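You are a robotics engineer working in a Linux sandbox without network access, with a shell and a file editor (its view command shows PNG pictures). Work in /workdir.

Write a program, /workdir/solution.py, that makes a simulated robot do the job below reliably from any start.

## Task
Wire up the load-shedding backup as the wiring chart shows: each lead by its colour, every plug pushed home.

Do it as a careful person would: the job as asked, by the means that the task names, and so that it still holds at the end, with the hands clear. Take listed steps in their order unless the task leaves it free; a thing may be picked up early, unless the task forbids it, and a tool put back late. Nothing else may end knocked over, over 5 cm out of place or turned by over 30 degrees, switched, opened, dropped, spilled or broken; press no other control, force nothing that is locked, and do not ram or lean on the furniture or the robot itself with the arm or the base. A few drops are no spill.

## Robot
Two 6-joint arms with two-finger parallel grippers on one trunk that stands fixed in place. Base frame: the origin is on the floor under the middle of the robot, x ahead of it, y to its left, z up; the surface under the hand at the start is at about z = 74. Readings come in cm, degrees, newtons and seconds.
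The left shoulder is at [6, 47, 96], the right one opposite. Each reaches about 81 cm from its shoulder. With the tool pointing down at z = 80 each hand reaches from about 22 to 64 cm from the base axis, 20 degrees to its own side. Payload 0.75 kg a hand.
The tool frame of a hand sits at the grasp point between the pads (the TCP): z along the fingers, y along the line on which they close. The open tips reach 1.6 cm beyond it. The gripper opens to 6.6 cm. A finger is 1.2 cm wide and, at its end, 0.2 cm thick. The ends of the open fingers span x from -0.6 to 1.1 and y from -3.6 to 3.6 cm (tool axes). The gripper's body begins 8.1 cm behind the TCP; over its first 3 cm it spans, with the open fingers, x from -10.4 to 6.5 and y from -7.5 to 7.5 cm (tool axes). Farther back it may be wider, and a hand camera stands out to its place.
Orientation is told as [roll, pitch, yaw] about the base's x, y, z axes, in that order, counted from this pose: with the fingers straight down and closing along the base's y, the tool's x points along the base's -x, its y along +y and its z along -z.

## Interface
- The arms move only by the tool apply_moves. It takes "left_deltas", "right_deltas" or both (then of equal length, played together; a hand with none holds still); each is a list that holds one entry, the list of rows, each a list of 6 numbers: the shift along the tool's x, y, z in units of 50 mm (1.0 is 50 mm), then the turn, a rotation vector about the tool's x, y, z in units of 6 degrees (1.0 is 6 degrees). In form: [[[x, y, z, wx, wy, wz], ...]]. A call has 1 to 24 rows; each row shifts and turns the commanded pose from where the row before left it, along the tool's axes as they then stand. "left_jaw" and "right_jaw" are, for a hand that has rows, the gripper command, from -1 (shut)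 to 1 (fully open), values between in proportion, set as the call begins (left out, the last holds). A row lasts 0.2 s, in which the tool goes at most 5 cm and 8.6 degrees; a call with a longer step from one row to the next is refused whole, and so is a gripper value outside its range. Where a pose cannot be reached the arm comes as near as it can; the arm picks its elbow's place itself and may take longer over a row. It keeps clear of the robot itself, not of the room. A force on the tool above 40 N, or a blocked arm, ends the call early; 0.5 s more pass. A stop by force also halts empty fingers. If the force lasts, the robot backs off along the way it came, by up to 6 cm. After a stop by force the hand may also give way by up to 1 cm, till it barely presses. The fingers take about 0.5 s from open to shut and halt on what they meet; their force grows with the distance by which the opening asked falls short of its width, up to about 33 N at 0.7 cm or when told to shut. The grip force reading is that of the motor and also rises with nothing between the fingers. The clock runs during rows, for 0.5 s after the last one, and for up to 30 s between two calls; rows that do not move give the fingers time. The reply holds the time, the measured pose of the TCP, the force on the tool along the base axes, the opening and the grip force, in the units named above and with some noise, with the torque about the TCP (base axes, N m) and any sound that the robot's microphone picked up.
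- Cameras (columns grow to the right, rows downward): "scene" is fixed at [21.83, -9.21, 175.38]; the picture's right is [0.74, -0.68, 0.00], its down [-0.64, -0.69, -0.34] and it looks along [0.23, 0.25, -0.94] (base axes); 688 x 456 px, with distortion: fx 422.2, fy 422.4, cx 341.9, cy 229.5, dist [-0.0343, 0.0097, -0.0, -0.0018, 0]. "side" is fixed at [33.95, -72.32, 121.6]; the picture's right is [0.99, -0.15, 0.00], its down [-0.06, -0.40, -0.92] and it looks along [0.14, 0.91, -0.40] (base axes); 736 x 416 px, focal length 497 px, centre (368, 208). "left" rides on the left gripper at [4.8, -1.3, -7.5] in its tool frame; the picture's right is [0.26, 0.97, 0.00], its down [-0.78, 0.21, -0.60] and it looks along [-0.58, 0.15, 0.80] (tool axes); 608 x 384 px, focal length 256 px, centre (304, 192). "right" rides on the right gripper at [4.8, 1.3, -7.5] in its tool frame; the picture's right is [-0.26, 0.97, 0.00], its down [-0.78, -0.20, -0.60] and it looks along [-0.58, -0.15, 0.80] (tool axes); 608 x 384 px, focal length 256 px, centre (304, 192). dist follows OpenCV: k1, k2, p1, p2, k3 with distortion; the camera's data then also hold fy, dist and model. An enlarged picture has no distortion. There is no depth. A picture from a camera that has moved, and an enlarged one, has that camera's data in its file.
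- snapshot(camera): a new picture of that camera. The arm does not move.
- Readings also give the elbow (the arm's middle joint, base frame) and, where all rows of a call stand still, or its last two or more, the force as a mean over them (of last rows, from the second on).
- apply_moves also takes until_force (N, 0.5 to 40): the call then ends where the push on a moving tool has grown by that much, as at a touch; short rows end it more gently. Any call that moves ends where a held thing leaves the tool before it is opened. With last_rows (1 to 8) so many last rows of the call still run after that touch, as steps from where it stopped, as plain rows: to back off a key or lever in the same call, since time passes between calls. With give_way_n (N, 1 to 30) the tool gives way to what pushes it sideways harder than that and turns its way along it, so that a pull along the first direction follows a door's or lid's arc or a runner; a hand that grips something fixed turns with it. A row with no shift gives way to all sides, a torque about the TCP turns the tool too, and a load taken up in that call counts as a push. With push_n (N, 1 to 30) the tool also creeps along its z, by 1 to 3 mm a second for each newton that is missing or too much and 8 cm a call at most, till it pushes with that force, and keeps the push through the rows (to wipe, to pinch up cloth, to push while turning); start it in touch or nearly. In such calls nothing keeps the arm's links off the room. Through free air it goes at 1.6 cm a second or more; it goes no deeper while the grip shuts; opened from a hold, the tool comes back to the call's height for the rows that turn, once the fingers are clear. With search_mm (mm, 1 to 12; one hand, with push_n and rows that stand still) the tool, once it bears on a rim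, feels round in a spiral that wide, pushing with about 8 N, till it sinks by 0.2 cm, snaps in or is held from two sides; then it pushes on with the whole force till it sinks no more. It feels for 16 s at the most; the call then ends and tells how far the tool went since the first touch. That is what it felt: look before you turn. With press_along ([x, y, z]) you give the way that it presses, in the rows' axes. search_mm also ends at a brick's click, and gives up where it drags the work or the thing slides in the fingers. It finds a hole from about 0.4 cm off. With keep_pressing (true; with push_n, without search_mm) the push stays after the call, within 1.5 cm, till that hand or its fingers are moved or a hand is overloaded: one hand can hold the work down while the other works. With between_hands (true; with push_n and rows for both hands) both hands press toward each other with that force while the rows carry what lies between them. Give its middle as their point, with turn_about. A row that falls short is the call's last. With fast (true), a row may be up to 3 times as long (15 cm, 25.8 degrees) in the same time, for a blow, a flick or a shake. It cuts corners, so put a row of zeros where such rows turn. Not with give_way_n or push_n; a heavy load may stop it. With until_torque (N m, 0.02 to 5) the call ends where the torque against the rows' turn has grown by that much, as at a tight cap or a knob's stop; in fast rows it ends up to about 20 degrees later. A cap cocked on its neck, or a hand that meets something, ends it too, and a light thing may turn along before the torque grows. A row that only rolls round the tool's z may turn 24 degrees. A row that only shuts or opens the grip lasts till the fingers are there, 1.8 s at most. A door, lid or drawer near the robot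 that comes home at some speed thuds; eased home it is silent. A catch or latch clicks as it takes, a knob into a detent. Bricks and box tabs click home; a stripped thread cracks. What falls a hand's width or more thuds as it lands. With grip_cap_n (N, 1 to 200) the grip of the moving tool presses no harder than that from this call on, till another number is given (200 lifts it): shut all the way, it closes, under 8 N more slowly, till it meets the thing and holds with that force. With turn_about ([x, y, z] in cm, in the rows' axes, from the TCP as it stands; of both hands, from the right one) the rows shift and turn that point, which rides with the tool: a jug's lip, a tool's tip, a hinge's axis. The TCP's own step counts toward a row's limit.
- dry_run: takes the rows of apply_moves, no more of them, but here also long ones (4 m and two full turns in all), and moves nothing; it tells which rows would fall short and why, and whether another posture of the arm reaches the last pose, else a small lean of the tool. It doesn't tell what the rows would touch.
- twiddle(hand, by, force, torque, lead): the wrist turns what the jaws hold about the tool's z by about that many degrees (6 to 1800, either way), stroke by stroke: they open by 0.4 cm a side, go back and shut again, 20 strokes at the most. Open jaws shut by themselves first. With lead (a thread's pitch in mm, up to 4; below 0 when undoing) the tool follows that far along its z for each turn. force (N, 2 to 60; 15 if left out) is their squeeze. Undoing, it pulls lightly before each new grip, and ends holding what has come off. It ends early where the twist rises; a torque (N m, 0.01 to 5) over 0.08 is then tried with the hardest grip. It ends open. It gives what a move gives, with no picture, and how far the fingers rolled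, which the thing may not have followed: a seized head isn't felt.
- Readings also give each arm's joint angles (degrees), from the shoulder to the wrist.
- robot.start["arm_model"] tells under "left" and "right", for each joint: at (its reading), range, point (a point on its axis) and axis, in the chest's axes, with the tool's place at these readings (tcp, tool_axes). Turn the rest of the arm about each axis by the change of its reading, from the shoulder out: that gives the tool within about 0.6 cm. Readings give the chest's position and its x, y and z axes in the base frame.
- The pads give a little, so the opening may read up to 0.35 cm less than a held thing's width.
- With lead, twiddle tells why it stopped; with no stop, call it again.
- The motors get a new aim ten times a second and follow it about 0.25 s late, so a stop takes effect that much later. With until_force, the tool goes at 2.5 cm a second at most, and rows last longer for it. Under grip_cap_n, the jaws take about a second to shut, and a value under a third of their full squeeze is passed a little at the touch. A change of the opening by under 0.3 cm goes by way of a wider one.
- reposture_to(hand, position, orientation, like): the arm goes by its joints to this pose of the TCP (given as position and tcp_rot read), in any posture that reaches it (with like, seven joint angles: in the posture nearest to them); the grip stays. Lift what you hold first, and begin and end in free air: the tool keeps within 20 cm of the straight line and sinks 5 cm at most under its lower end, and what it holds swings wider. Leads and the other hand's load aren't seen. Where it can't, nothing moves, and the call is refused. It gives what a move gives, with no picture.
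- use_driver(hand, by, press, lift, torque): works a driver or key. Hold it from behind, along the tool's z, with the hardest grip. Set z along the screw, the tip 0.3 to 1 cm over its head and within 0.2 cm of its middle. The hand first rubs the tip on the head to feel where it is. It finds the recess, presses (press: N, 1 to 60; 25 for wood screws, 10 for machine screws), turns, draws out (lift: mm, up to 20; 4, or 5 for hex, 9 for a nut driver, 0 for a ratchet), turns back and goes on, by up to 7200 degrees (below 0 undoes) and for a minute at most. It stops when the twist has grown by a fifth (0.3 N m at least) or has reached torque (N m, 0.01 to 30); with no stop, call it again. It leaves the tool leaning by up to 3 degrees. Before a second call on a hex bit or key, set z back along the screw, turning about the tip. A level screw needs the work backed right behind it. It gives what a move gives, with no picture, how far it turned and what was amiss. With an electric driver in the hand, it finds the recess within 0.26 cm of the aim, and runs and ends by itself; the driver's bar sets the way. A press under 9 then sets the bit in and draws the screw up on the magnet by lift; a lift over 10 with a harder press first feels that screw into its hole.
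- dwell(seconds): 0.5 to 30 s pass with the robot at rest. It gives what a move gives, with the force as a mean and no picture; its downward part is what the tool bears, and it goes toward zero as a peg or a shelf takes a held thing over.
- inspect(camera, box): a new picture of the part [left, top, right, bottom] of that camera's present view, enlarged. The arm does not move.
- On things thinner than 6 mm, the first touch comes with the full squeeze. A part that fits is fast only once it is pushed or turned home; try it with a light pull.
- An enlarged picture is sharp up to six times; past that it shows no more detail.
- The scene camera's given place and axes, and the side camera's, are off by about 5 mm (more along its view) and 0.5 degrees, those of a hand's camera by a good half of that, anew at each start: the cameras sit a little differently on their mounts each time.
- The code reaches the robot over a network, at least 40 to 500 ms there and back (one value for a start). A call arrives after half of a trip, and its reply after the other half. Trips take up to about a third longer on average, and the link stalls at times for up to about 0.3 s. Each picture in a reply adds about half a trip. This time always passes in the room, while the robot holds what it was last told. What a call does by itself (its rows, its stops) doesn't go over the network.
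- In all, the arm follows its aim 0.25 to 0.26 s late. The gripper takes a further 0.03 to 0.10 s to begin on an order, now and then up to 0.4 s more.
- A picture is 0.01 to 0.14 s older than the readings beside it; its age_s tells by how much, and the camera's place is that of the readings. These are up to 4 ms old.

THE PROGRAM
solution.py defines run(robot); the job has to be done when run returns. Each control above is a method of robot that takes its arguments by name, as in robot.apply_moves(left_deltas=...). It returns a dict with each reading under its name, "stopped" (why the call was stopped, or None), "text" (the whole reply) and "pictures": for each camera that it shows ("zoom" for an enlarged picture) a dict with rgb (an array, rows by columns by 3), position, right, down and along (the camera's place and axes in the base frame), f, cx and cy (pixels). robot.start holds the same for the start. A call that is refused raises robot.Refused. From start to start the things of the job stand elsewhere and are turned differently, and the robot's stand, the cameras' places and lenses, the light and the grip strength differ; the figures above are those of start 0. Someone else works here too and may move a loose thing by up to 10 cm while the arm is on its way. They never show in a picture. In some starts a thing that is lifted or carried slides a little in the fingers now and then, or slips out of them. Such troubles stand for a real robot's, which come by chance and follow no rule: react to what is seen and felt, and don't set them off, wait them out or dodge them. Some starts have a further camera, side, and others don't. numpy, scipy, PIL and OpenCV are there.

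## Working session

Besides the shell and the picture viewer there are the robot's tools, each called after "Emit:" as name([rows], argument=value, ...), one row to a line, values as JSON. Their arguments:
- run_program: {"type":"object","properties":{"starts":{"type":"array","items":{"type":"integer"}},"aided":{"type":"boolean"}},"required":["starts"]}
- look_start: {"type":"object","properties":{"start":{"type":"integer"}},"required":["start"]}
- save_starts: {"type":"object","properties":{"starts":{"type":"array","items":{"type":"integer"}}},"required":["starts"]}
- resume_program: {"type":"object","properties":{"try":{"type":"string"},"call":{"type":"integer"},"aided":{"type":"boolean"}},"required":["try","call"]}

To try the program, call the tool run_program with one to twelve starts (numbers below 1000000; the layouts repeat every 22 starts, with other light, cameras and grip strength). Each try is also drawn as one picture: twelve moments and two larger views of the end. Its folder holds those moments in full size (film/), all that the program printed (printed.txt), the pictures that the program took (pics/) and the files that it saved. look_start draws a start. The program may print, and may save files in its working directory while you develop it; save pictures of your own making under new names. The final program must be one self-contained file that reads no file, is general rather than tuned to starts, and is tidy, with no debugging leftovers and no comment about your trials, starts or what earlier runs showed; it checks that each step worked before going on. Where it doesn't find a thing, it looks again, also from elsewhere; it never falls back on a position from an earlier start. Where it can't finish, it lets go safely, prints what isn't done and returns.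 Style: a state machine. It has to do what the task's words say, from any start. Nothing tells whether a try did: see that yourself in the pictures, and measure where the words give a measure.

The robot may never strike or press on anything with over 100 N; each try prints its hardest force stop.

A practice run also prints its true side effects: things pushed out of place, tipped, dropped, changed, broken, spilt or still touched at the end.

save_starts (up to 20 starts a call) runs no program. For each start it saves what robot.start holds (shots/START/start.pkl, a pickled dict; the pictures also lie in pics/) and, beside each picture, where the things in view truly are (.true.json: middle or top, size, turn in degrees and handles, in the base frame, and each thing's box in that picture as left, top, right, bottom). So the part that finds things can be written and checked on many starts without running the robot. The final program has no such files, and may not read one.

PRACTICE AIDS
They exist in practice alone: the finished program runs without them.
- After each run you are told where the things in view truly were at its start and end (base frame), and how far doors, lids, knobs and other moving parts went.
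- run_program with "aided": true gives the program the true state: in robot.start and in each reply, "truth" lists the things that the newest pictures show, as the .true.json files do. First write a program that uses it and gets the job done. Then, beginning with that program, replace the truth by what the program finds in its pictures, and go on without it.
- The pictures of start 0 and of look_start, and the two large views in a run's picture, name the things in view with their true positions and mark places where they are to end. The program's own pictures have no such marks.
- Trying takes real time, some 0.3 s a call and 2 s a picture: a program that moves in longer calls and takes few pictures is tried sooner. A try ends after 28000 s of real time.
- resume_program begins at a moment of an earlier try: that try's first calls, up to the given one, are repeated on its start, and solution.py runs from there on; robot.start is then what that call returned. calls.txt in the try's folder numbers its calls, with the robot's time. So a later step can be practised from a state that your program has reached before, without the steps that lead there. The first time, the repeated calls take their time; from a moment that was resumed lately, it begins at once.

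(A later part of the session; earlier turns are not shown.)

```bash
cd /workdir && cat src/c_panel.py src/d_plug.py
```

```text
# ---------------------------------------------------------------------------- the device fronts

def likeness(image, patch, floor):
    """The patch's correlation at each place of the image; areas flatter than floor count less."""
    patch = patch - patch.mean()
    image = image - image.mean()
    ones = np.ones_like(patch)
    total, squares = (cv2.matchTemplate(part, ones, cv2.TM_CCORR) for part in (image, image ** 2))
    energy = np.maximum(squares - total ** 2 / patch.size, patch.size * floor ** 2)
    return cv2.matchTemplate(image, patch, cv2.TM_CCORR) / np.sqrt(energy * (patch ** 2).sum())


class Fronts:
    """A drawing of the row's fronts, matched to pictures to find where their camera was.

    The row's frame has the base's axes and its origin at the foot of the fibre box's front.
    """
    SCALE = 24
    LEFT, RIGHT, TOP, BOTTOM = 44.0, -43.0, 8.5, -1.5

    def __init__(self):
        self.large, self.small = [], []
        self._fine = 4 * self.SCALE
        size = int((self.TOP - self.BOTTOM) * self._fine), int((self.LEFT - self.RIGHT) * self._fine)
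        self._sheet = np.full(size, 110, np.uint8)
        for name, device in DEVICES.items():
            self._draw_box(device.y, device.height / 2, device.width, device.height, device.grey)
            ink = 200 if device.grey < 120 else 25
            height = device.letter_height
            self._draw_word(name, device.y, 1.13 - height / 2, height, ink)
            for label, y, kind in device.sockets:
                self._draw_word(label, device.y + y, SOCKET_HEIGHT + 1.03, 0.865, ink)
                self._draw_socket(device.y + y, kind)
        self.sheet = self._shrunk(self._sheet, 4)

    @staticmethod
    def _shrunk(image, times):
        return cv2.resize(image.astype(np.float32), None, fx=1 / times, fy=1 / times,
                          interpolation=cv2.INTER_AREA)

    def _window(self, y, z, width, height, scale):
        top, left = (self.TOP - z - height / 2) * scale, (self.LEFT - y - width / 2) * scale
        return (slice(round(top), round(top + height * scale)),
                slice(round(left), round(left + width * scale)))

    def _draw_box(self, y, z, width, height, grey):
        self._sheet[self._window(y, z, width, height, self._fine)] = grey

    def _draw_socket(self, y, kind):
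        z = SOCKET_HEIGHT
        width, height = HOLES[kind]
        self._draw_box(y, z, *BEZEL, 162)
        if kind == "barrel":
            middle = (np.array([self.LEFT - y, self.TOP - z]) * self._fine - 0.5) * 16
            cv2.circle(self._sheet, tuple(middle.round().astype(int).tolist()),
                       round(width * 8 * self._fine), 15, -1, shift=4)
        else:
            self._draw_box(y, z, width, height, 15)
        self.large.append((y, z + 0.45, 2.9, 3.0))
        self.small.append((y, z, width + 0.5, height + 0.5))
        for side in (-0.5, 0.5):
            for level in (-0.5, 0.5):
                self.small.append((y + side * (BEZEL[0] - 0.1), z + level * (BEZEL[1] - 0.2), 0.7, 0.6))
                if kind != "barrel":
                    self.small.append((y + side * width, z + level * height, 0.6, 0.55))

    def _draw_word(self, word, y, foot, height, ink):
        unit = height / 69
        pitches = [(LETTERS[sign][0] + KERNING.get(word[k:k + 2], 0)) * unit
                   for k, sign in enumerate(word)]
        band = self._window(y, foot + height / 2, 1, height, self._fine)[0]
        pen = y + sum(pitches) / 2
        self.large.append((y, foot + height / 2, sum(pitches) + 0.4, height + 0.35))
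        for sign, pitch in zip(word, pitches):
            for stroke in filter(None, LETTERS[sign][1].split("|")):
                points = np.array([point.split(",") for point in stroke.split()], float) * unit
                pixels = np.c_[self.LEFT - pen + points[:, 0], self.TOP - foot - points[:, 1]]
                pixels = (pixels * self._fine - [0.5, 0.5 + band.start]) * 16
                cv2.polylines(self._sheet[band], [pixels.round().astype(np.int32)], False, ink,
                              round(13 * unit * self._fine), shift=4)
            if sign not in " I":
                self.small.append((pen - pitch / 2, foot + height / 2, pitch + 0.1, height + 0.25))
            pen -= pitch

    def _flattened(self, view, pose, scale, margin=0.0):
        """The picture as it would look head-on, were its camera at this pose in the row's frame."""
        y = self.LEFT + margin - (np.arange((self.LEFT - self.RIGHT + 2 * margin) * scale) + 0.5) / scale
        z = self.TOP + margin - (np.arange((self.TOP - self.BOTTOM + 2 * margin) * scale) + 0.5) / scale
        plane = np.stack(np.broadcast_arrays(0.0, y[None], z[:, None]), axis=-1)
        grey = cv2.cvtColor(view.rgb, cv2.COLOR_RGB2GRAY).astype(np.float32)
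        finer = view.f / np.linalg.norm(pose.p[[0, 2]] - [0, SOCKET_HEIGHT]) / scale
        if finer > 1.3:
            grey = cv2.GaussianBlur(grey, (0, 0), 0.4 * finer)
        return view.sample(grey, view.project(plane, pose))

    def _matches(self, view, pose, patches, reach, least):
        """Pairs of a point on the fronts and the pixel where its surroundings were recognised."""
        scale, pad = self.SCALE, round(reach * self.SCALE) + 1
        flat = cv2.GaussianBlur(self._flattened(view, pose, scale, pad / scale), (0, 0), 0.8)
        coarser = scale * np.linalg.norm(pose.p[[0, 2]] - [0, SOCKET_HEIGHT]) / view.f
        sheet = cv2.GaussianBlur(self.sheet, (0, 0), np.hypot(0.9, 0.9 * coarser))
        points, found = [], []
        for y, z, width, height in patches:
            corners = [[0, y - width / 2, z - height / 2], [0, y + width / 2, z + height / 2]]
            if not view.inside(view.project(corners, pose)).all():
                continue
            rows, columns = self._window(y, z, width, height, scale)
            around = flat[rows.start:rows.stop + 2 * pad, columns.start:columns.stop + 2 * pad]
            score = likeness(around, sheet[rows, columns], 4)
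            r, c = np.unravel_index(score.argmax(), score.shape)
            if score[r, c] < least or not (0 < r < 2 * pad and 0 < c < 2 * pad):
                continue
            peak = [k + (a - b) / (2 * (a + b - 2 * score[r, c]) - 1e-9) for k, a, b in
                    ((c, score[r, c - 1], score[r, c + 1]), (r, score[r - 1, c], score[r + 1, c]))]
            points.append([0, y, z])
            found.append([0, y - (peak[0] - pad) / scale, z - (peak[1] - pad) / scale])
        return np.reshape(points, (-1, 3)), view.project(np.reshape(found, (-1, 3)), pose)

    def fit(self, view, prior, spread, reaches):
        """The camera's pose in the row's frame, its covariance and the features that agree."""
        pose, result = prior, (prior, spread, 0)
        for reach in reaches:
            patches, least = (self.large, 0.62) if reach > 0.7 else (self.small, 0.86)
            points, pixels = self._matches(view, pose, patches, reach, least)
            if len(points) < 2:
                continue
            per_cm = view.f / ((points - pose.p) @ pose.R[:, 2])
            noise = np.hypot(0.3, per_cm * (0.06 if reach > 0.7 else 0.012))[:, None]

            def misses(trial):
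                return (view.project(points, trial) - pixels) / noise

            pose, covariance = solve_pose(pose, prior, spread, misses)
            agreeing = int((np.linalg.norm(misses(pose), axis=1) < 2.5).sum())
            result = pose, covariance, agreeing if reach <= 0.7 else 0
        return result

    def search(self, view):
        """The camera's pose in the row's frame, knowing only its height and rough direction."""
        scale, margin, guesses = 6, 14.0, []
        sheet = cv2.GaussianBlur(self._shrunk(self.sheet, self.SCALE // scale), (0, 0), 0.6)
        for distance in np.geomspace(14, 52, 24):
            pose = Pose(view.pose.R, [-distance, *view.pose.p[1:]])
            flat = self._flattened(view, pose, scale, margin)[9 * scale:-9 * scale]
            for device in DEVICES.values():
                if len(device.sockets) < 2:
                    continue
                rows, columns = self._window(device.y, 3.0, device.width - 2, 5.4, scale)
                score = likeness(flat, sheet[rows, columns], 12)
                r, c = np.unravel_index(score.argmax(), score.shape)
                lower = (r - rows.start) / scale + 9 - margin
                tilt = (np.arctan2(pose.p[2] - 3 + lower, distance)
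                        - np.arctan2(pose.p[2] - 3, distance))
                shift = (c - columns.start) / scale - margin
                guesses.append((score[r, c], pose.nudged(np.array([0, shift, 0, 0, -tilt, 0]))))
        guesses.sort(key=lambda guess: -guess[0])
        fits = [self.fit(view, pose, spread_of([4, 4, 1], 4), (1.4, 1.0, 0.4, 0.2))
                for _, pose in guesses[:4]]
        return max(fits, key=lambda fit: fit[2])


# ---------------------------------------------------------------------------- the plugs

class Shape:
    """A plug. Its frame sits in the middle of the body's front: x along the nose, z up."""
    BOOT = 1.0
    CORD = 0.22

    def __init__(self, kind, width, height, length, nose, rounding=0.14, boot=(0.405, 0.27)):
        self.kind, self.width, self.height = kind, width, height
        self.length, self.nose = length, nose
        if kind == "barrel":
            self.body = np.vstack([self._ring(x, width / 2 - inset) for x, inset in (
                (0, rounding), (-rounding, 0), (rounding - length, 0), (-length, rounding))])
        else:
            signs = np.array(np.meshgrid(*[[-1, 1]] * 3)).reshape(3, -1).T
            bulge = np.array(np.meshgrid(*[[0, 1]] * 3)).reshape(3, -1).T[1:]
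            bulge = rounding * bulge / np.linalg.norm(bulge, axis=1, keepdims=True)
            corner = np.array([length, width, height]) / 2 - rounding
            self.body = (signs[:, None] * (corner + bulge)).reshape(-1, 3) - [length / 2, 0, 0]
        end = -length - self.BOOT
        self.boot = np.vstack([self._ring(-length, boot[0]), self._ring(end, boot[1])])
        self.cord = np.vstack([self._ring(end, self.CORD), self._ring(end - 1.5, self.CORD)])
        self.middle, self.tail = np.array([-length / 2, 0, 0]), np.array([end, 0, 0])

    @staticmethod
    def _ring(x, radius):
        angles = np.radians(np.arange(0, 360, 20))
        return np.c_[np.full(len(angles), x), radius * np.cos(angles), radius * np.sin(angles)]

    def lying(self, middle, heading):
        """The pose in which the plug lies on the table with its body's middle over this point."""
        R = euler(0, 0, heading)
        return Pose(R, np.r_[middle[:2], self.height / 2] - R @ self.middle)

    def grasp(self, pitch, behind=0.8):
        """The hand's pose in the plug's frame: fingertips just off the table, behind the front."""
        R = tool_at(np.zeros(3), pitch).R
        corners = np.array([[TIP_FRONT, 0, TIP_REACH], [TIP_BACK, 0, TIP_REACH]]) @ R.T
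        return Pose(R, [-behind - corners[:, 0].max(), 0, 0.06 - self.height / 2 - corners[:, 2].min()])


SHAPES = {shape.kind: shape for shape in (
    Shape("network", 1.5, 1.3, 2.8, 1.2), Shape("barrel", 1.2, 1.2, 2.8, 0.8, 0.04),
    Shape("usb-a", 1.7, 1.0, 2.8, 0.8), Shape("usb-c", 1.4, 0.9, 2.8, 0.6))}


def tints(rgb):
    """Redness, blueness and brightness on logarithmic scales, so that shade shifts only the last."""
    logs = np.log(np.asarray(rgb, np.float32) + 12)
    return np.stack([logs[..., 0] - logs[..., 1], logs[..., 2] - logs[..., 1], logs.mean(-1)], -1)


class Outline:
    """Fits the outline of a plug to a picture, leaving out the pixels of a mask of things in front."""

    def __init__(self, view, shape, hidden):
        self.view, self.shape, self.open = view, shape, 1 - hidden

    def _hull(self, part, pose):
        pixels = self.view.project(pose(part)).astype(np.float32)
        order = cv2.convexHull(pixels, returnPoints=False).ravel()
        return part[order], pixels[order]

    def drawn(self, pose, parts):
        return np.max([self.view.silhouette(pose(part)) for part in parts], axis=0)

    def _per_cm(self, pose):
        return self.view.f / max((pose(self.shape.middle) - self.view.pose.p) @ self.view.pose.R[:, 2], 1)

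    def overlap(self, pose, mask):
        """How well the plug at this pose covers the mask's pixels near it, from 0 to 1."""
        shape = self.shape
        radius = min(round(2.8 * self._per_cm(pose)), 400)
        corner = self.view.project(pose(shape.middle)).round().astype(int) - radius
        low = np.maximum(corner, 0)
        high = np.minimum(corner + 2 * radius + 1, mask.shape[::-1])
        if (high - low < radius).any():
            return 0.0
        plug, near = np.zeros((2, *(high - low)[::-1]), np.uint8)
        for part in (shape.body, shape.boot, shape.cord):
            pixels = np.clip(self._hull(part, pose)[1] - low, -2000, 2000)
            cv2.fillConvexPoly(plug, (pixels * 8).round().astype(np.int32), 1, shift=3)
        cv2.circle(near, tuple((corner + radius - low).tolist()), radius, 1, -1)
        near &= self.open[low[1]:high[1], low[0]:high[0]]
        seen = mask[low[1]:high[1], low[0]:high[0]]
        return np.count_nonzero(plug & seen & near) / max(np.count_nonzero((plug | seen) & near), 1)

    def climb(self, pose, mask, steps):
        """Nudge the plug by the given steps, then by halves of them, while its overlap grows."""
        centre = Pose(np.eye(3), self.shape.middle)
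        best = self.overlap(pose, mask)
        for size in (1, 1, 1, 0.5, 0.5):
            for step in (*steps, *-np.array(steps)):
                trial = (pose @ centre).nudged(size * np.array(step)) @ centre.inverse()
                score = self.overlap(trial, mask)
                if score > best:
                    best, pose = score, trial
        return pose, best

    def _rim(self, pose):
        """Points of the plug that lie on its outline, with the outline's normals in the picture."""
        shape, per_cm = self.shape, self._per_cm(pose)
        parts = [self._hull(part, pose) for part in (shape.body, shape.boot, shape.cord)]
        points, normals = [], []
        for k, (corners, pixels) in enumerate(parts[:2]):
            sides = np.roll(pixels, -1, axis=0) - pixels
            lengths = np.linalg.norm(sides, axis=1) + 1e-6
            ends = np.cumsum(lengths)
            for along in np.arange(0, ends[-1], 0.1 * per_cm):
                i = np.searchsorted(ends, along)
                share = 1 - (ends[i] - along) / lengths[i]
                pixel = tuple(float(v) for v in pixels[i] + share * sides[i])
                if all(cv2.pointPolygonTest(other, pixel, True) < -0.1 * per_cm
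                       for j, (_, other) in enumerate(parts) if j != k):
                    points.append(corners[i] + share * (corners[(i + 1) % len(corners)] - corners[i]))
                    normals.append(np.array([sides[i, 1], -sides[i, 0]]) / lengths[i])
        return np.reshape(points, (-1, 3)), np.reshape(normals, (-1, 2))

    def _belonging(self, pose, doubt):
        """For each pixel, from 1 if its colour is seen only on the plug to -1 if only around it."""
        shape, per_cm = self.shape, self._per_cm(pose)
        plug = self.drawn(pose, (shape.body, shape.boot))
        depth = cv2.distanceTransform(plug, cv2.DIST_L2, 3) / per_cm
        gap = cv2.distanceTransform(1 - (plug | self.drawn(pose, [shape.cord])), cv2.DIST_L2, 3) / per_cm
        colours = tints(cv2.GaussianBlur(self.view.rgb, (0, 0), 0.8))
        bins = np.clip((colours - [-2.4, -2.4, 2.4]) / [0.05, 0.05, 0.16], 0, [95, 95, 20]).astype(int)
        index = np.ravel_multi_index(np.moveaxis(bins, -1, 0), (96, 96, 21))
        shares = []
        for region in ((depth > 0.8 * doubt) & (self.open > 0), (gap > doubt) & (gap < 1.0)):
            counts = np.bincount(index[region], minlength=96 * 96 * 21).reshape(96, 96, 21)
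            counts = (counts / max(region.sum(), 1)).astype(np.float32)
            shares.append(ndimage.gaussian_filter(counts, 0.8)
                          + 0.2 * ndimage.gaussian_filter(counts, (4, 4, 2)))
        return ((shares[0] - shares[1]) / (shares[0] + shares[1] + 1e-7)).ravel()[index]

    def _edges(self, pose, belonging, reach):
        """Where the plug's colour ends near each point of the outline, and how clearly."""
        view, per_cm = self.view, self._per_cm(pose)
        points, normals = self._rim(pose)
        pixels = view.project(pose(points))
        shown = view.sample(self.open, pixels[None], 1)[0] > 0
        points, normals, pixels = points[shown], normals[shown], pixels[shown]
        if not shown.any():
            return points, normals, pixels, 0
        width = max(2, round(0.1 * per_cm))
        span = max(2, round(reach * per_cm)) + width
        steps = np.arange(-span, span + 1)
        lines = pixels[:, None] + normals[:, None] * steps[:, None]
        beside = normals[:, None, ::-1] * [1, -1] * 0.03 * per_cm
        inner, colour = (np.mean([view.sample(image, lines + k * beside) for k in (-1, 0, 1)], axis=0)
                         for image in (belonging, view.rgb.astype(np.float32)))
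        kernel = np.r_[np.ones(width), 0, -np.ones(width)] / (2 * width)
        fall = ndimage.correlate1d(inner, kernel, axis=1)
        fall[:, :width] = fall[:, -width:] = 0
        best = (fall * (1 - 0.3 * (steps / span) ** 2)).argmax(1)
        change = np.linalg.norm(ndimage.gaussian_filter1d(colour, 0.8, axis=1, order=1), axis=2)
        weight = change ** 3 * (np.abs(steps - steps[best, None]) <= max(2, width / 2)) + 1e-9
        found = pixels + normals * ((weight * steps).sum(1) / weight.sum(1))[:, None]
        clear = (fall[np.arange(len(best)), best] > 0.45) & view.inside(found, 3)
        return points[clear], normals[clear], found[clear], len(points)

    def fit(self, pose, prior, spread, reaches=(0.3, 0.2, 0.1)):
        """The plug's pose and the share of its outline that the picture bears out."""
        support = 0.0
        for reach in reaches:
            points, normals, found, total = self._edges(pose, self._belonging(pose, reach), reach)
            if len(points) < 12:
                return pose, 0.0
            noise = np.hypot(0.5, 0.02 * self._per_cm(pose))

            def misses(trial):
                return ((self.view.project(trial(points)) - found) * normals).sum(1)[:, None] / noise

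            pose = solve_pose(pose, prior, spread, misses, 3)[0]
            support = (np.abs(misses(pose)) < 2).sum() / total
        return pose, support

    def best_fit(self, pose, spread, steps):
        """As fit, but where the pose is not borne out, also from the poses a given step away."""
        best = self.fit(pose, pose, spread)
        for step in steps:
            if best[1] > 0.8:
                break
            start = pose.nudged(np.kron(np.eye(2), pose.R) @ step)
            trial = self.fit(start, start, spread)
            best = trial if trial[1] > best[1] + 0.08 else best
        return best
```

```bash
cd /workdir && cat src/e_find.py src/f_arm.py
```

```text
@dataclass(eq=False)
class Sighting:
    """A plug seen lying on the table."""
    colour: str
    shape: Shape
    pose: Pose
    score: float = 1.0

    @property
    def middle(self):
        return self.pose(self.shape.middle)

    @property
    def level(self):
        return self.shape.lying(self.middle, self.pose.heading)


class Scene:
    """What one picture shows of the leads. The table's tint is taken from it unless it is given."""

    def __init__(self, view, table=None):
        self.view = view
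        rows, columns = np.indices(view.rgb.shape[:2])
        rays = np.dstack([(np.dstack([columns, rows]) - view.centre) / view.f, np.ones(rows.shape)])
        rays = rays @ view.pose.R.T
        self.range = (view.pose.p[2] - 0.6) / np.maximum(-rays[..., 2], 1e-3)
        self.ground = view.pose.p + rays * self.range[..., None]
        self.zone = (self.ground[..., 0] < -0.7) & (self.ground[..., 0] > -30) & (self.range < 48)
        colours = tints(cv2.GaussianBlur(view.rgb, (0, 0), 0.8))
        if table is None:
            table = colours[self.zone] if self.zone.any() else colours.reshape(-1, 3)
            table = np.median(table[table[:, 2] >= np.percentile(table[:, 2], 40)], axis=0)
        self.table = table
        red, blue, bright = np.moveaxis(colours - table, -1, 0)
        self.dark = bright < -1.15
        self.masks = {colour: cv2.morphologyEx(mask.astype(np.uint8), cv2.MORPH_OPEN, SPECK)
                      for colour, mask in {
            "white": (blue > 0.11) & (blue < 0.5) & (abs(red + 0.1) < 0.15) & (bright > -0.1),
            "blue": (blue > 0.55) & (red < -0.27),
            "red": red > 0.55,
            "yellow": (blue < -0.48) & (red > -0.25) & (red < 0.45),
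            "green": (red < -0.42) & (blue < 0.1),
        }.items()}

    def others(self, *colours):
        """A mask of the leads that have none of these colours."""
        masks = [mask for colour, mask in self.masks.items() if colour not in colours]
        return cv2.dilate(np.max(masks, axis=0), SPECK)

    def share(self, mask, points):
        """The share of the points that fall on the mask."""
        return self.view.sample(mask.astype(np.float32), self.view.project(points)[None]).mean()

    def _thick_spots(self, colour):
        """Places on the table where the colour, bridged under other cords, is wider than a cord."""
        mask, size = self.masks[colour], 2 * round(self.view.f / 70) + 1
        closed = cv2.morphologyEx(mask, cv2.MORPH_CLOSE, np.ones((size, size), np.uint8))
        thickness = cv2.distanceTransform(mask | (closed & self.others(colour)), cv2.DIST_L2, 5)
        thickness = thickness * self.range / self.view.f * self.zone
        for _ in range(5):
            peak = np.unravel_index(thickness.argmax(), thickness.shape)
            if thickness[peak] < 0.42:
                break
            if thickness[peak] < 1.4:
                yield self.ground[peak]
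            thickness[np.linalg.norm(self.ground - self.ground[peak], axis=2) < 2.8] = 0

    def _plug_at(self, spot, colour, shape):
        mask = self.masks[colour]
        outline = Outline(self.view, shape, self.others(colour) & (1 - mask))
        guesses = [shape.lying(spot + along * euler(0, 0, heading)[:, 0], heading)
                   for heading in range(0, 360, 20) for along in (-0.3, 0.5)]
        guess = max(guesses, key=lambda pose: outline.overlap(pose, mask))
        steps = np.diag([0.2, 0.2, 0, 0, 0, np.radians(6)])[[0, 1, 5]]
        guess = outline.climb(guess, mask, steps)[0]
        pose, support = outline.fit(guess, guess, spread_of([1, 1, 0.6], [2.5, 2.5, 15]))
        return Sighting(colour, shape, pose, min(support, outline.overlap(pose, mask) + 0.1))

    def plugs(self, colour, kinds):
        """The plugs of this colour and these kinds that lie in view, the clearest first."""
        found = [max((self._plug_at(spot, colour, SHAPES[kind]) for kind in kinds),
                     key=lambda plug: plug.score) for spot in self._thick_spots(colour)]
        return sorted((plug for plug in found if plug.score > 0.66), key=lambda plug: -plug.score)

    def _in_the_way(self, colour, frame, length, inner, outer):
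        """The area of leads in a strip along the frame's x; its own colour may fill the middle."""
        strip = frame(grid(np.linspace(-length / 2, length / 2, 15), np.linspace(-outer, outer, 21), 0))
        beside = np.tile(np.abs(np.linspace(-outer, outer, 21)) > inner, 15)
        own = self.share(self.masks[colour], strip[beside]) * beside.mean()
        return (own + self.share(self.others(colour), strip)) * length * 2 * outer

    def entangled(self, plug):
        """Whether a cord lies on the plug or where the fingers would come down beside it."""
        shape = plug.shape
        return self._in_the_way(plug.colour, plug.pose.shifted(plug.middle - plug.pose.p), shape.length - 0.4,
                                shape.width / 2 + 0.25, (shape.width + CLEARANCE) / 2 + 0.1) > 0.15

    def free_cord(self, plug):
        """Follow the plug's cord to where it lies free: a frame there, and how far behind the plug."""
        own, others = self.masks[plug.colour], self.others(plug.colour)
        frame, spots = plug.pose.shifted(plug.pose(plug.shape.tail) - plug.pose.p), []
        stretch = grid(np.linspace(-1.6, -0.3, 10), [-0.12, 0.12], 0)
        for step in range(1, 13):
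            point = np.r_[frame.p[:2], plug.middle[2] - min(0.08 * step, 0.35)]
            trials = [(self.share(own, trial(stretch)) + 0.5 * self.share(others, trial(stretch))
                       - 0.003 * abs(bend), trial) for bend in range(-40, 41, 5)
                      for trial in [Pose(euler(0, 0, frame.heading + bend), point)]]
            score, frame = max(trials, key=lambda trial: trial[0])
            if score < 0.3:
                break
            frame = frame.shifted(-0.8 * frame.R[:, 0])
            clutter = self._in_the_way(plug.colour, frame, 2.2, 0.55, 1.25)
            spots.append((clutter + 0.02 * step, frame, 0.8 * step - plug.shape.tail[0]))
        if not spots:
            raise Setback(f"the cord of the {plug.colour} plug is not seen")
        return min(spots, key=lambda spot: spot[0])[1:]

    def clearance(self, points):
        """How far each point of the table is from any lead and from what the picture hides."""
        taken = (self.others() > 0) | self.dark
        taken[[0, -1]] = taken[:, [0, -1]] = True
        distance = cKDTree(self.ground[taken][::3, :2]).query(points[..., :2])[0]
        return distance * self.view.inside(self.view.project(points))


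def camera_on_hand(view, mount, opening):
    """Where the camera truly sits in the tool's frame, from the fingertips' corners; or None."""
    colours = tints(cv2.GaussianBlur(view.rgb, (0, 0), 0.8))
    colours -= np.median(colours[:len(colours) // 2].reshape(-1, 3), axis=0)
    dark = (colours[..., 2] < -0.4) & (abs(colours[..., 0]) < 0.35) & (abs(colours[..., 1]) < 0.55)
    stout = ndimage.distance_transform_edt(dark) > 6
    labels, _ = ndimage.label(dark & (ndimage.distance_transform_edt(~stout) < 11))
    across, through = [], []
    for side in (-1, 1):
        corner = np.array([TIP_BACK, side * opening / 2, TIP_REACH])
        tip, beyond = view.project([corner, corner + [0.8, -0.6 * side, 0]], mount)
        pixels = np.argwhere(labels)[:, ::-1]
        pixels = pixels[np.linalg.norm(pixels - tip, axis=1) < 2 * np.linalg.norm(beyond - tip)]
        if len(pixels) < 200:
            return None
        owners = labels[pixels[:, 1], pixels[:, 0]]
        pixels = pixels[owners == np.bincount(owners).argmax()]
        ray = mount.R @ np.r_[(pixels[np.argmax(pixels @ (beyond - tip))] - view.centre) / view.f, 1]
        across.append(np.eye(3) - np.outer(ray, ray) / (ray @ ray))
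        through.append(across[-1] @ corner)
    place, miss = np.linalg.lstsq(np.vstack(across), np.concatenate(through), rcond=None)[:2]
    if miss[0] > 0.1 ** 2 or np.linalg.norm(place - mount.p) > 1.6:
        return None
    return Pose(mount.R, place)

# ---------------------------------------------------------------------------- the arms

def heading_of(hand):
    return wrap(hand.heading + 180)


def drawn_back(hand, level, along):
    """The hand moved back over the table, and then back along its fingers."""
    return hand.shifted(-level * euler(0, 0, heading_of(hand))[:, 0] - along * hand.R[:, 2])


class Arm:
    """One arm, steered in the row's frame. It makes up for friction and for wrong readings."""

    def __init__(self, robot, side):
        self.robot, self.side = robot, side
        self.outward = 1 if side == "left" else -1
        self.sounds, self.table_tint = [], None
        self._take(robot.start)
        self.aim = self.read
        self.twist, self.offset = np.eye(3), np.array([-55.0, 0.0, -TABLE_Z])
        self.camera = View(robot.start["pictures"][side])
        self.mount = self.eye = self.read.inverse() @ self.camera.read
        self._measure_links(robot.start["arm_model"][side], robot.start["chest position"])

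    def _measure_links(self, model, chest):
        shoulder, elbow, wrist = np.array(model["point"])[[1, 3, 5]]
        self.shoulder = shoulder + chest
        self.upper_arm, self.forearm, self.hand = (
            np.linalg.norm(link) for link in (elbow - shoulder, wrist - elbow, model["tcp"] - wrist))
        lean = np.degrees(np.arccos((elbow - shoulder)[2] / self.upper_arm))
        self.most_lean = lean + model["range"][1][1] - model["at"][1]

    def _take(self, reply):
        side = self.side
        self.read = Pose(euler(*reply[f"{side}_tcp_rot"]) @ FINGERS_DOWN, reply[f"{side}_position"])
        self.angles = np.array(reply[f"{side}_joint angles"])
        self.width = reply[f"{side}_gripper_width"]
        self.reply = reply
        self._listen(reply)

    def _listen(self, reply):
        self.sounds += re.findall(r"\w+", " ".join(re.findall("heard:(.*)", reply.get("text", ""))))

    # ---- where the hand is

    @property
    def pose(self):
        return Pose(self.twist @ self.read.R, self.read.p + self.offset)

    def as_read(self, pose):
        return Pose(self.twist.T @ pose.R, pose.p - self.offset)

    def correct(self, camera):
        """Learn from the camera's true pose how far the readings are off."""
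        tool = camera @ self.eye.inverse()
        self.twist, self.offset = tool.R @ self.read.R.T, tool.p - self.read.p

    def spare(self, pose):
        """The degrees that are left at this pose, to a joint's end or to the wrist's dead point."""
        hand = self.as_read(pose)
        span = hand([0, 0, -self.hand]) - self.shoulder
        length, outward = np.linalg.norm(span), span * [1, 1, 0] / np.linalg.norm(span[:2])
        cosine = (self.upper_arm ** 2 + length ** 2 - self.forearm ** 2) / (2 * self.upper_arm * length)
        if cosine > 1 or span @ outward < 14:
            return -90.0
        lean = np.arccos(span[2] / length) - np.arccos(cosine)
        forearm = (span - self.upper_arm * (np.sin(lean) * outward + np.cos(lean) * UP)) / self.forearm
        hinge = np.cross(forearm, hand.R[:, 2])
        axes = np.array([np.cross(UP, outward), hand.R[:, 1]])
        roll, spin = np.degrees(np.arccos(np.clip(axes @ hinge / (np.linalg.norm(hinge) + 1e-9), -1, 1)))
        bend = np.degrees(np.arccos(np.clip(forearm @ hand.R[:, 2], -1, 1)))
        return min(self.most_lean - np.degrees(lean), bend - 7, 120 - bend, 100 - roll, 160 - spin)

    def room(self, pose):
        """The same for working at this pose and drawing back from it; nil if it meets the devices."""
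        bulk = pose(np.vstack([grid([-1.5, 2.2], [-4.8, 4.8], [-4.4]), grid([-1.5, 6.5], [-7.5, 7.5], [-8.1])]))
        if np.any((bulk[:, 0] > -0.5) & (bulk[:, 2] < 8)):
            return 0.0
        return min(self.spare(pose), self.spare(drawn_back(pose, 2.2, 4.0)))

    def upright(self, point, heading=0.0):
        """The hand at a point, as steep as it reaches: that keeps the wrist off its dead point."""
        poses = [tool_at(point, pitch, heading) for pitch in range(0, -49, -8)]
        return max(poses, key=lambda pose: min(self.spare(pose), 5))

    def facing(self, point, distance, pitch, heading, ahead):
        """The hand's pose whose camera sees the point so many degrees ahead of the fingers' axis."""
        hand = tool_at(np.zeros(3), pitch, heading)
        sight = hand.R @ [-np.sin(np.radians(ahead)), 0, np.cos(np.radians(ahead))]
        return hand.shifted(point - distance * sight - hand(self.eye.p))

    def near_finger(self, view):
        """A mask of the finger on the camera's side, which hides a part of what it holds."""
        inner = self.width / 2 - 0.03
        corners = [(x, y, TIP_REACH + 0.04) for x in (TIP_FRONT, TIP_BACK + 0.05) for y in (inner, inner + 0.3)]
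        corners += [(x, y, TIP_REACH - 6) for x in (-1.3, 2.15) for y in (inner, inner + 3.5)]
        return view.silhouette(self.pose(np.array(corners) * [1, np.sign(self.eye.p[1]), 1]))

    def look(self, at=None, zoom=1.0):
        """A picture from the hand's camera, enlarged around a point if one is given."""
        if at is None:
            reply = self.robot.snapshot(camera=self.side)
        else:
            whole = np.array(self.camera.rgb.shape[1::-1])
            size = whole / zoom
            corner = np.clip(self.camera.project(at, self.pose @ self.eye) - size / 2, 0, whole - size)
            reply = self.robot.inspect(camera=self.side, box=np.r_[corner, corner + size].tolist())
        self._listen(reply)
        view = View(reply["pictures"][self.side if at is None else "zoom"])
        self.read = view.read @ self.mount.inverse()
        view.pose = self.pose @ self.eye
        return view

    # ---- moving

    def _send(self, aims, opening=None, **options):
        """Command one row for each aim; returns why the rows were stopped, or None."""
        if opening is not None:
            options[f"{self.side}_jaw"] = float(np.clip(opening / 3.3 - 1, -1, 1))
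        for first in range(0, len(aims), 24):
            rows = []
            for aim in aims[first:first + 24]:
                step = self.aim.inverse() @ aim
                rows.append(np.r_[step.p / 5, np.degrees(rotvec(step.R)) / 6].tolist())
                self.aim = aim
            self._take(self.robot.apply_moves(**{f"{self.side}_deltas": [rows]}, **options))
            if self.reply["stopped"]:
                self.aim = self.read
                return self.reply["stopped"]
        return None

    @staticmethod
    def _count(step, pace):
        return int(max(np.linalg.norm(step[:3]) / pace, np.degrees(np.linalg.norm(step[3:])) / 6)) + 1

    def _follow(self, aims, **options):
        stopped = self._send(aims, **options)
        if stopped:
            raise Setback(f"the {self.side} arm was {stopped}")
        miss = self.aim.minus(self.read)
        if np.linalg.norm(miss[:3]) > 3.0 or np.linalg.norm(miss[3:]) > np.radians(9):
            raise Setback(f"the {self.side} arm fell short of its goal")

    def go(self, *poses, pace=3.0, **options):
        """Move through the poses, to within the play of the joints."""
        aims = [self.aim]
        for pose in poses:
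            step = self.as_read(pose).minus(aims[-1])
            count, start = self._count(step, pace), aims[-1]
            aims += [start.nudged(step * (k + 1) / count) for k in range(count)]
        self._follow(aims[1:], **options)

    def glide(self, pose):
        """Ease on in the direction of the last move, so that friction keeps the lag as it is."""
        step = self.as_read(pose).minus(self.read)
        shares = np.linspace(0, 1, self._count(step, 0.4) + 4)[1:]
        self._follow([self.aim.nudged(step * share * (2 - share)) for share in shares])

    def grip(self, opening):
        self._follow([self.aim] * 4, opening=opening)

    def press(self, direction, force, search=None):
        """Push along a direction, feeling round for a hole if asked; True if something snapped in."""
        options = {"search_mm": search} if search else {}
        along = self.aim.R.T @ self.twist.T @ direction
        heard = len(self.sounds)
        self._send([self.aim] * (3 if search else 8), push_n=force, press_along=along.tolist(), **options)
        self.aim = self.read
        return "snap" in self.sounds[heard:]

    def unwind(self):
        """Take the usual posture again if the wrist has gone through its dead point."""
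        waist, shoulder, _, elbow, roll, bend, _ = self.angles.tolist()
        if bend < 0 or abs(roll) > 110:
            angles = Rotation.from_matrix(self.aim.R @ FINGERS_DOWN).as_euler("xyz", degrees=True)
            self._take(self.robot.reposture_to(
                hand=self.side, position=self.aim.p.tolist(), orientation=angles.tolist(),
                like=[waist, shoulder, 0, elbow, 0, 45, waist]))
```

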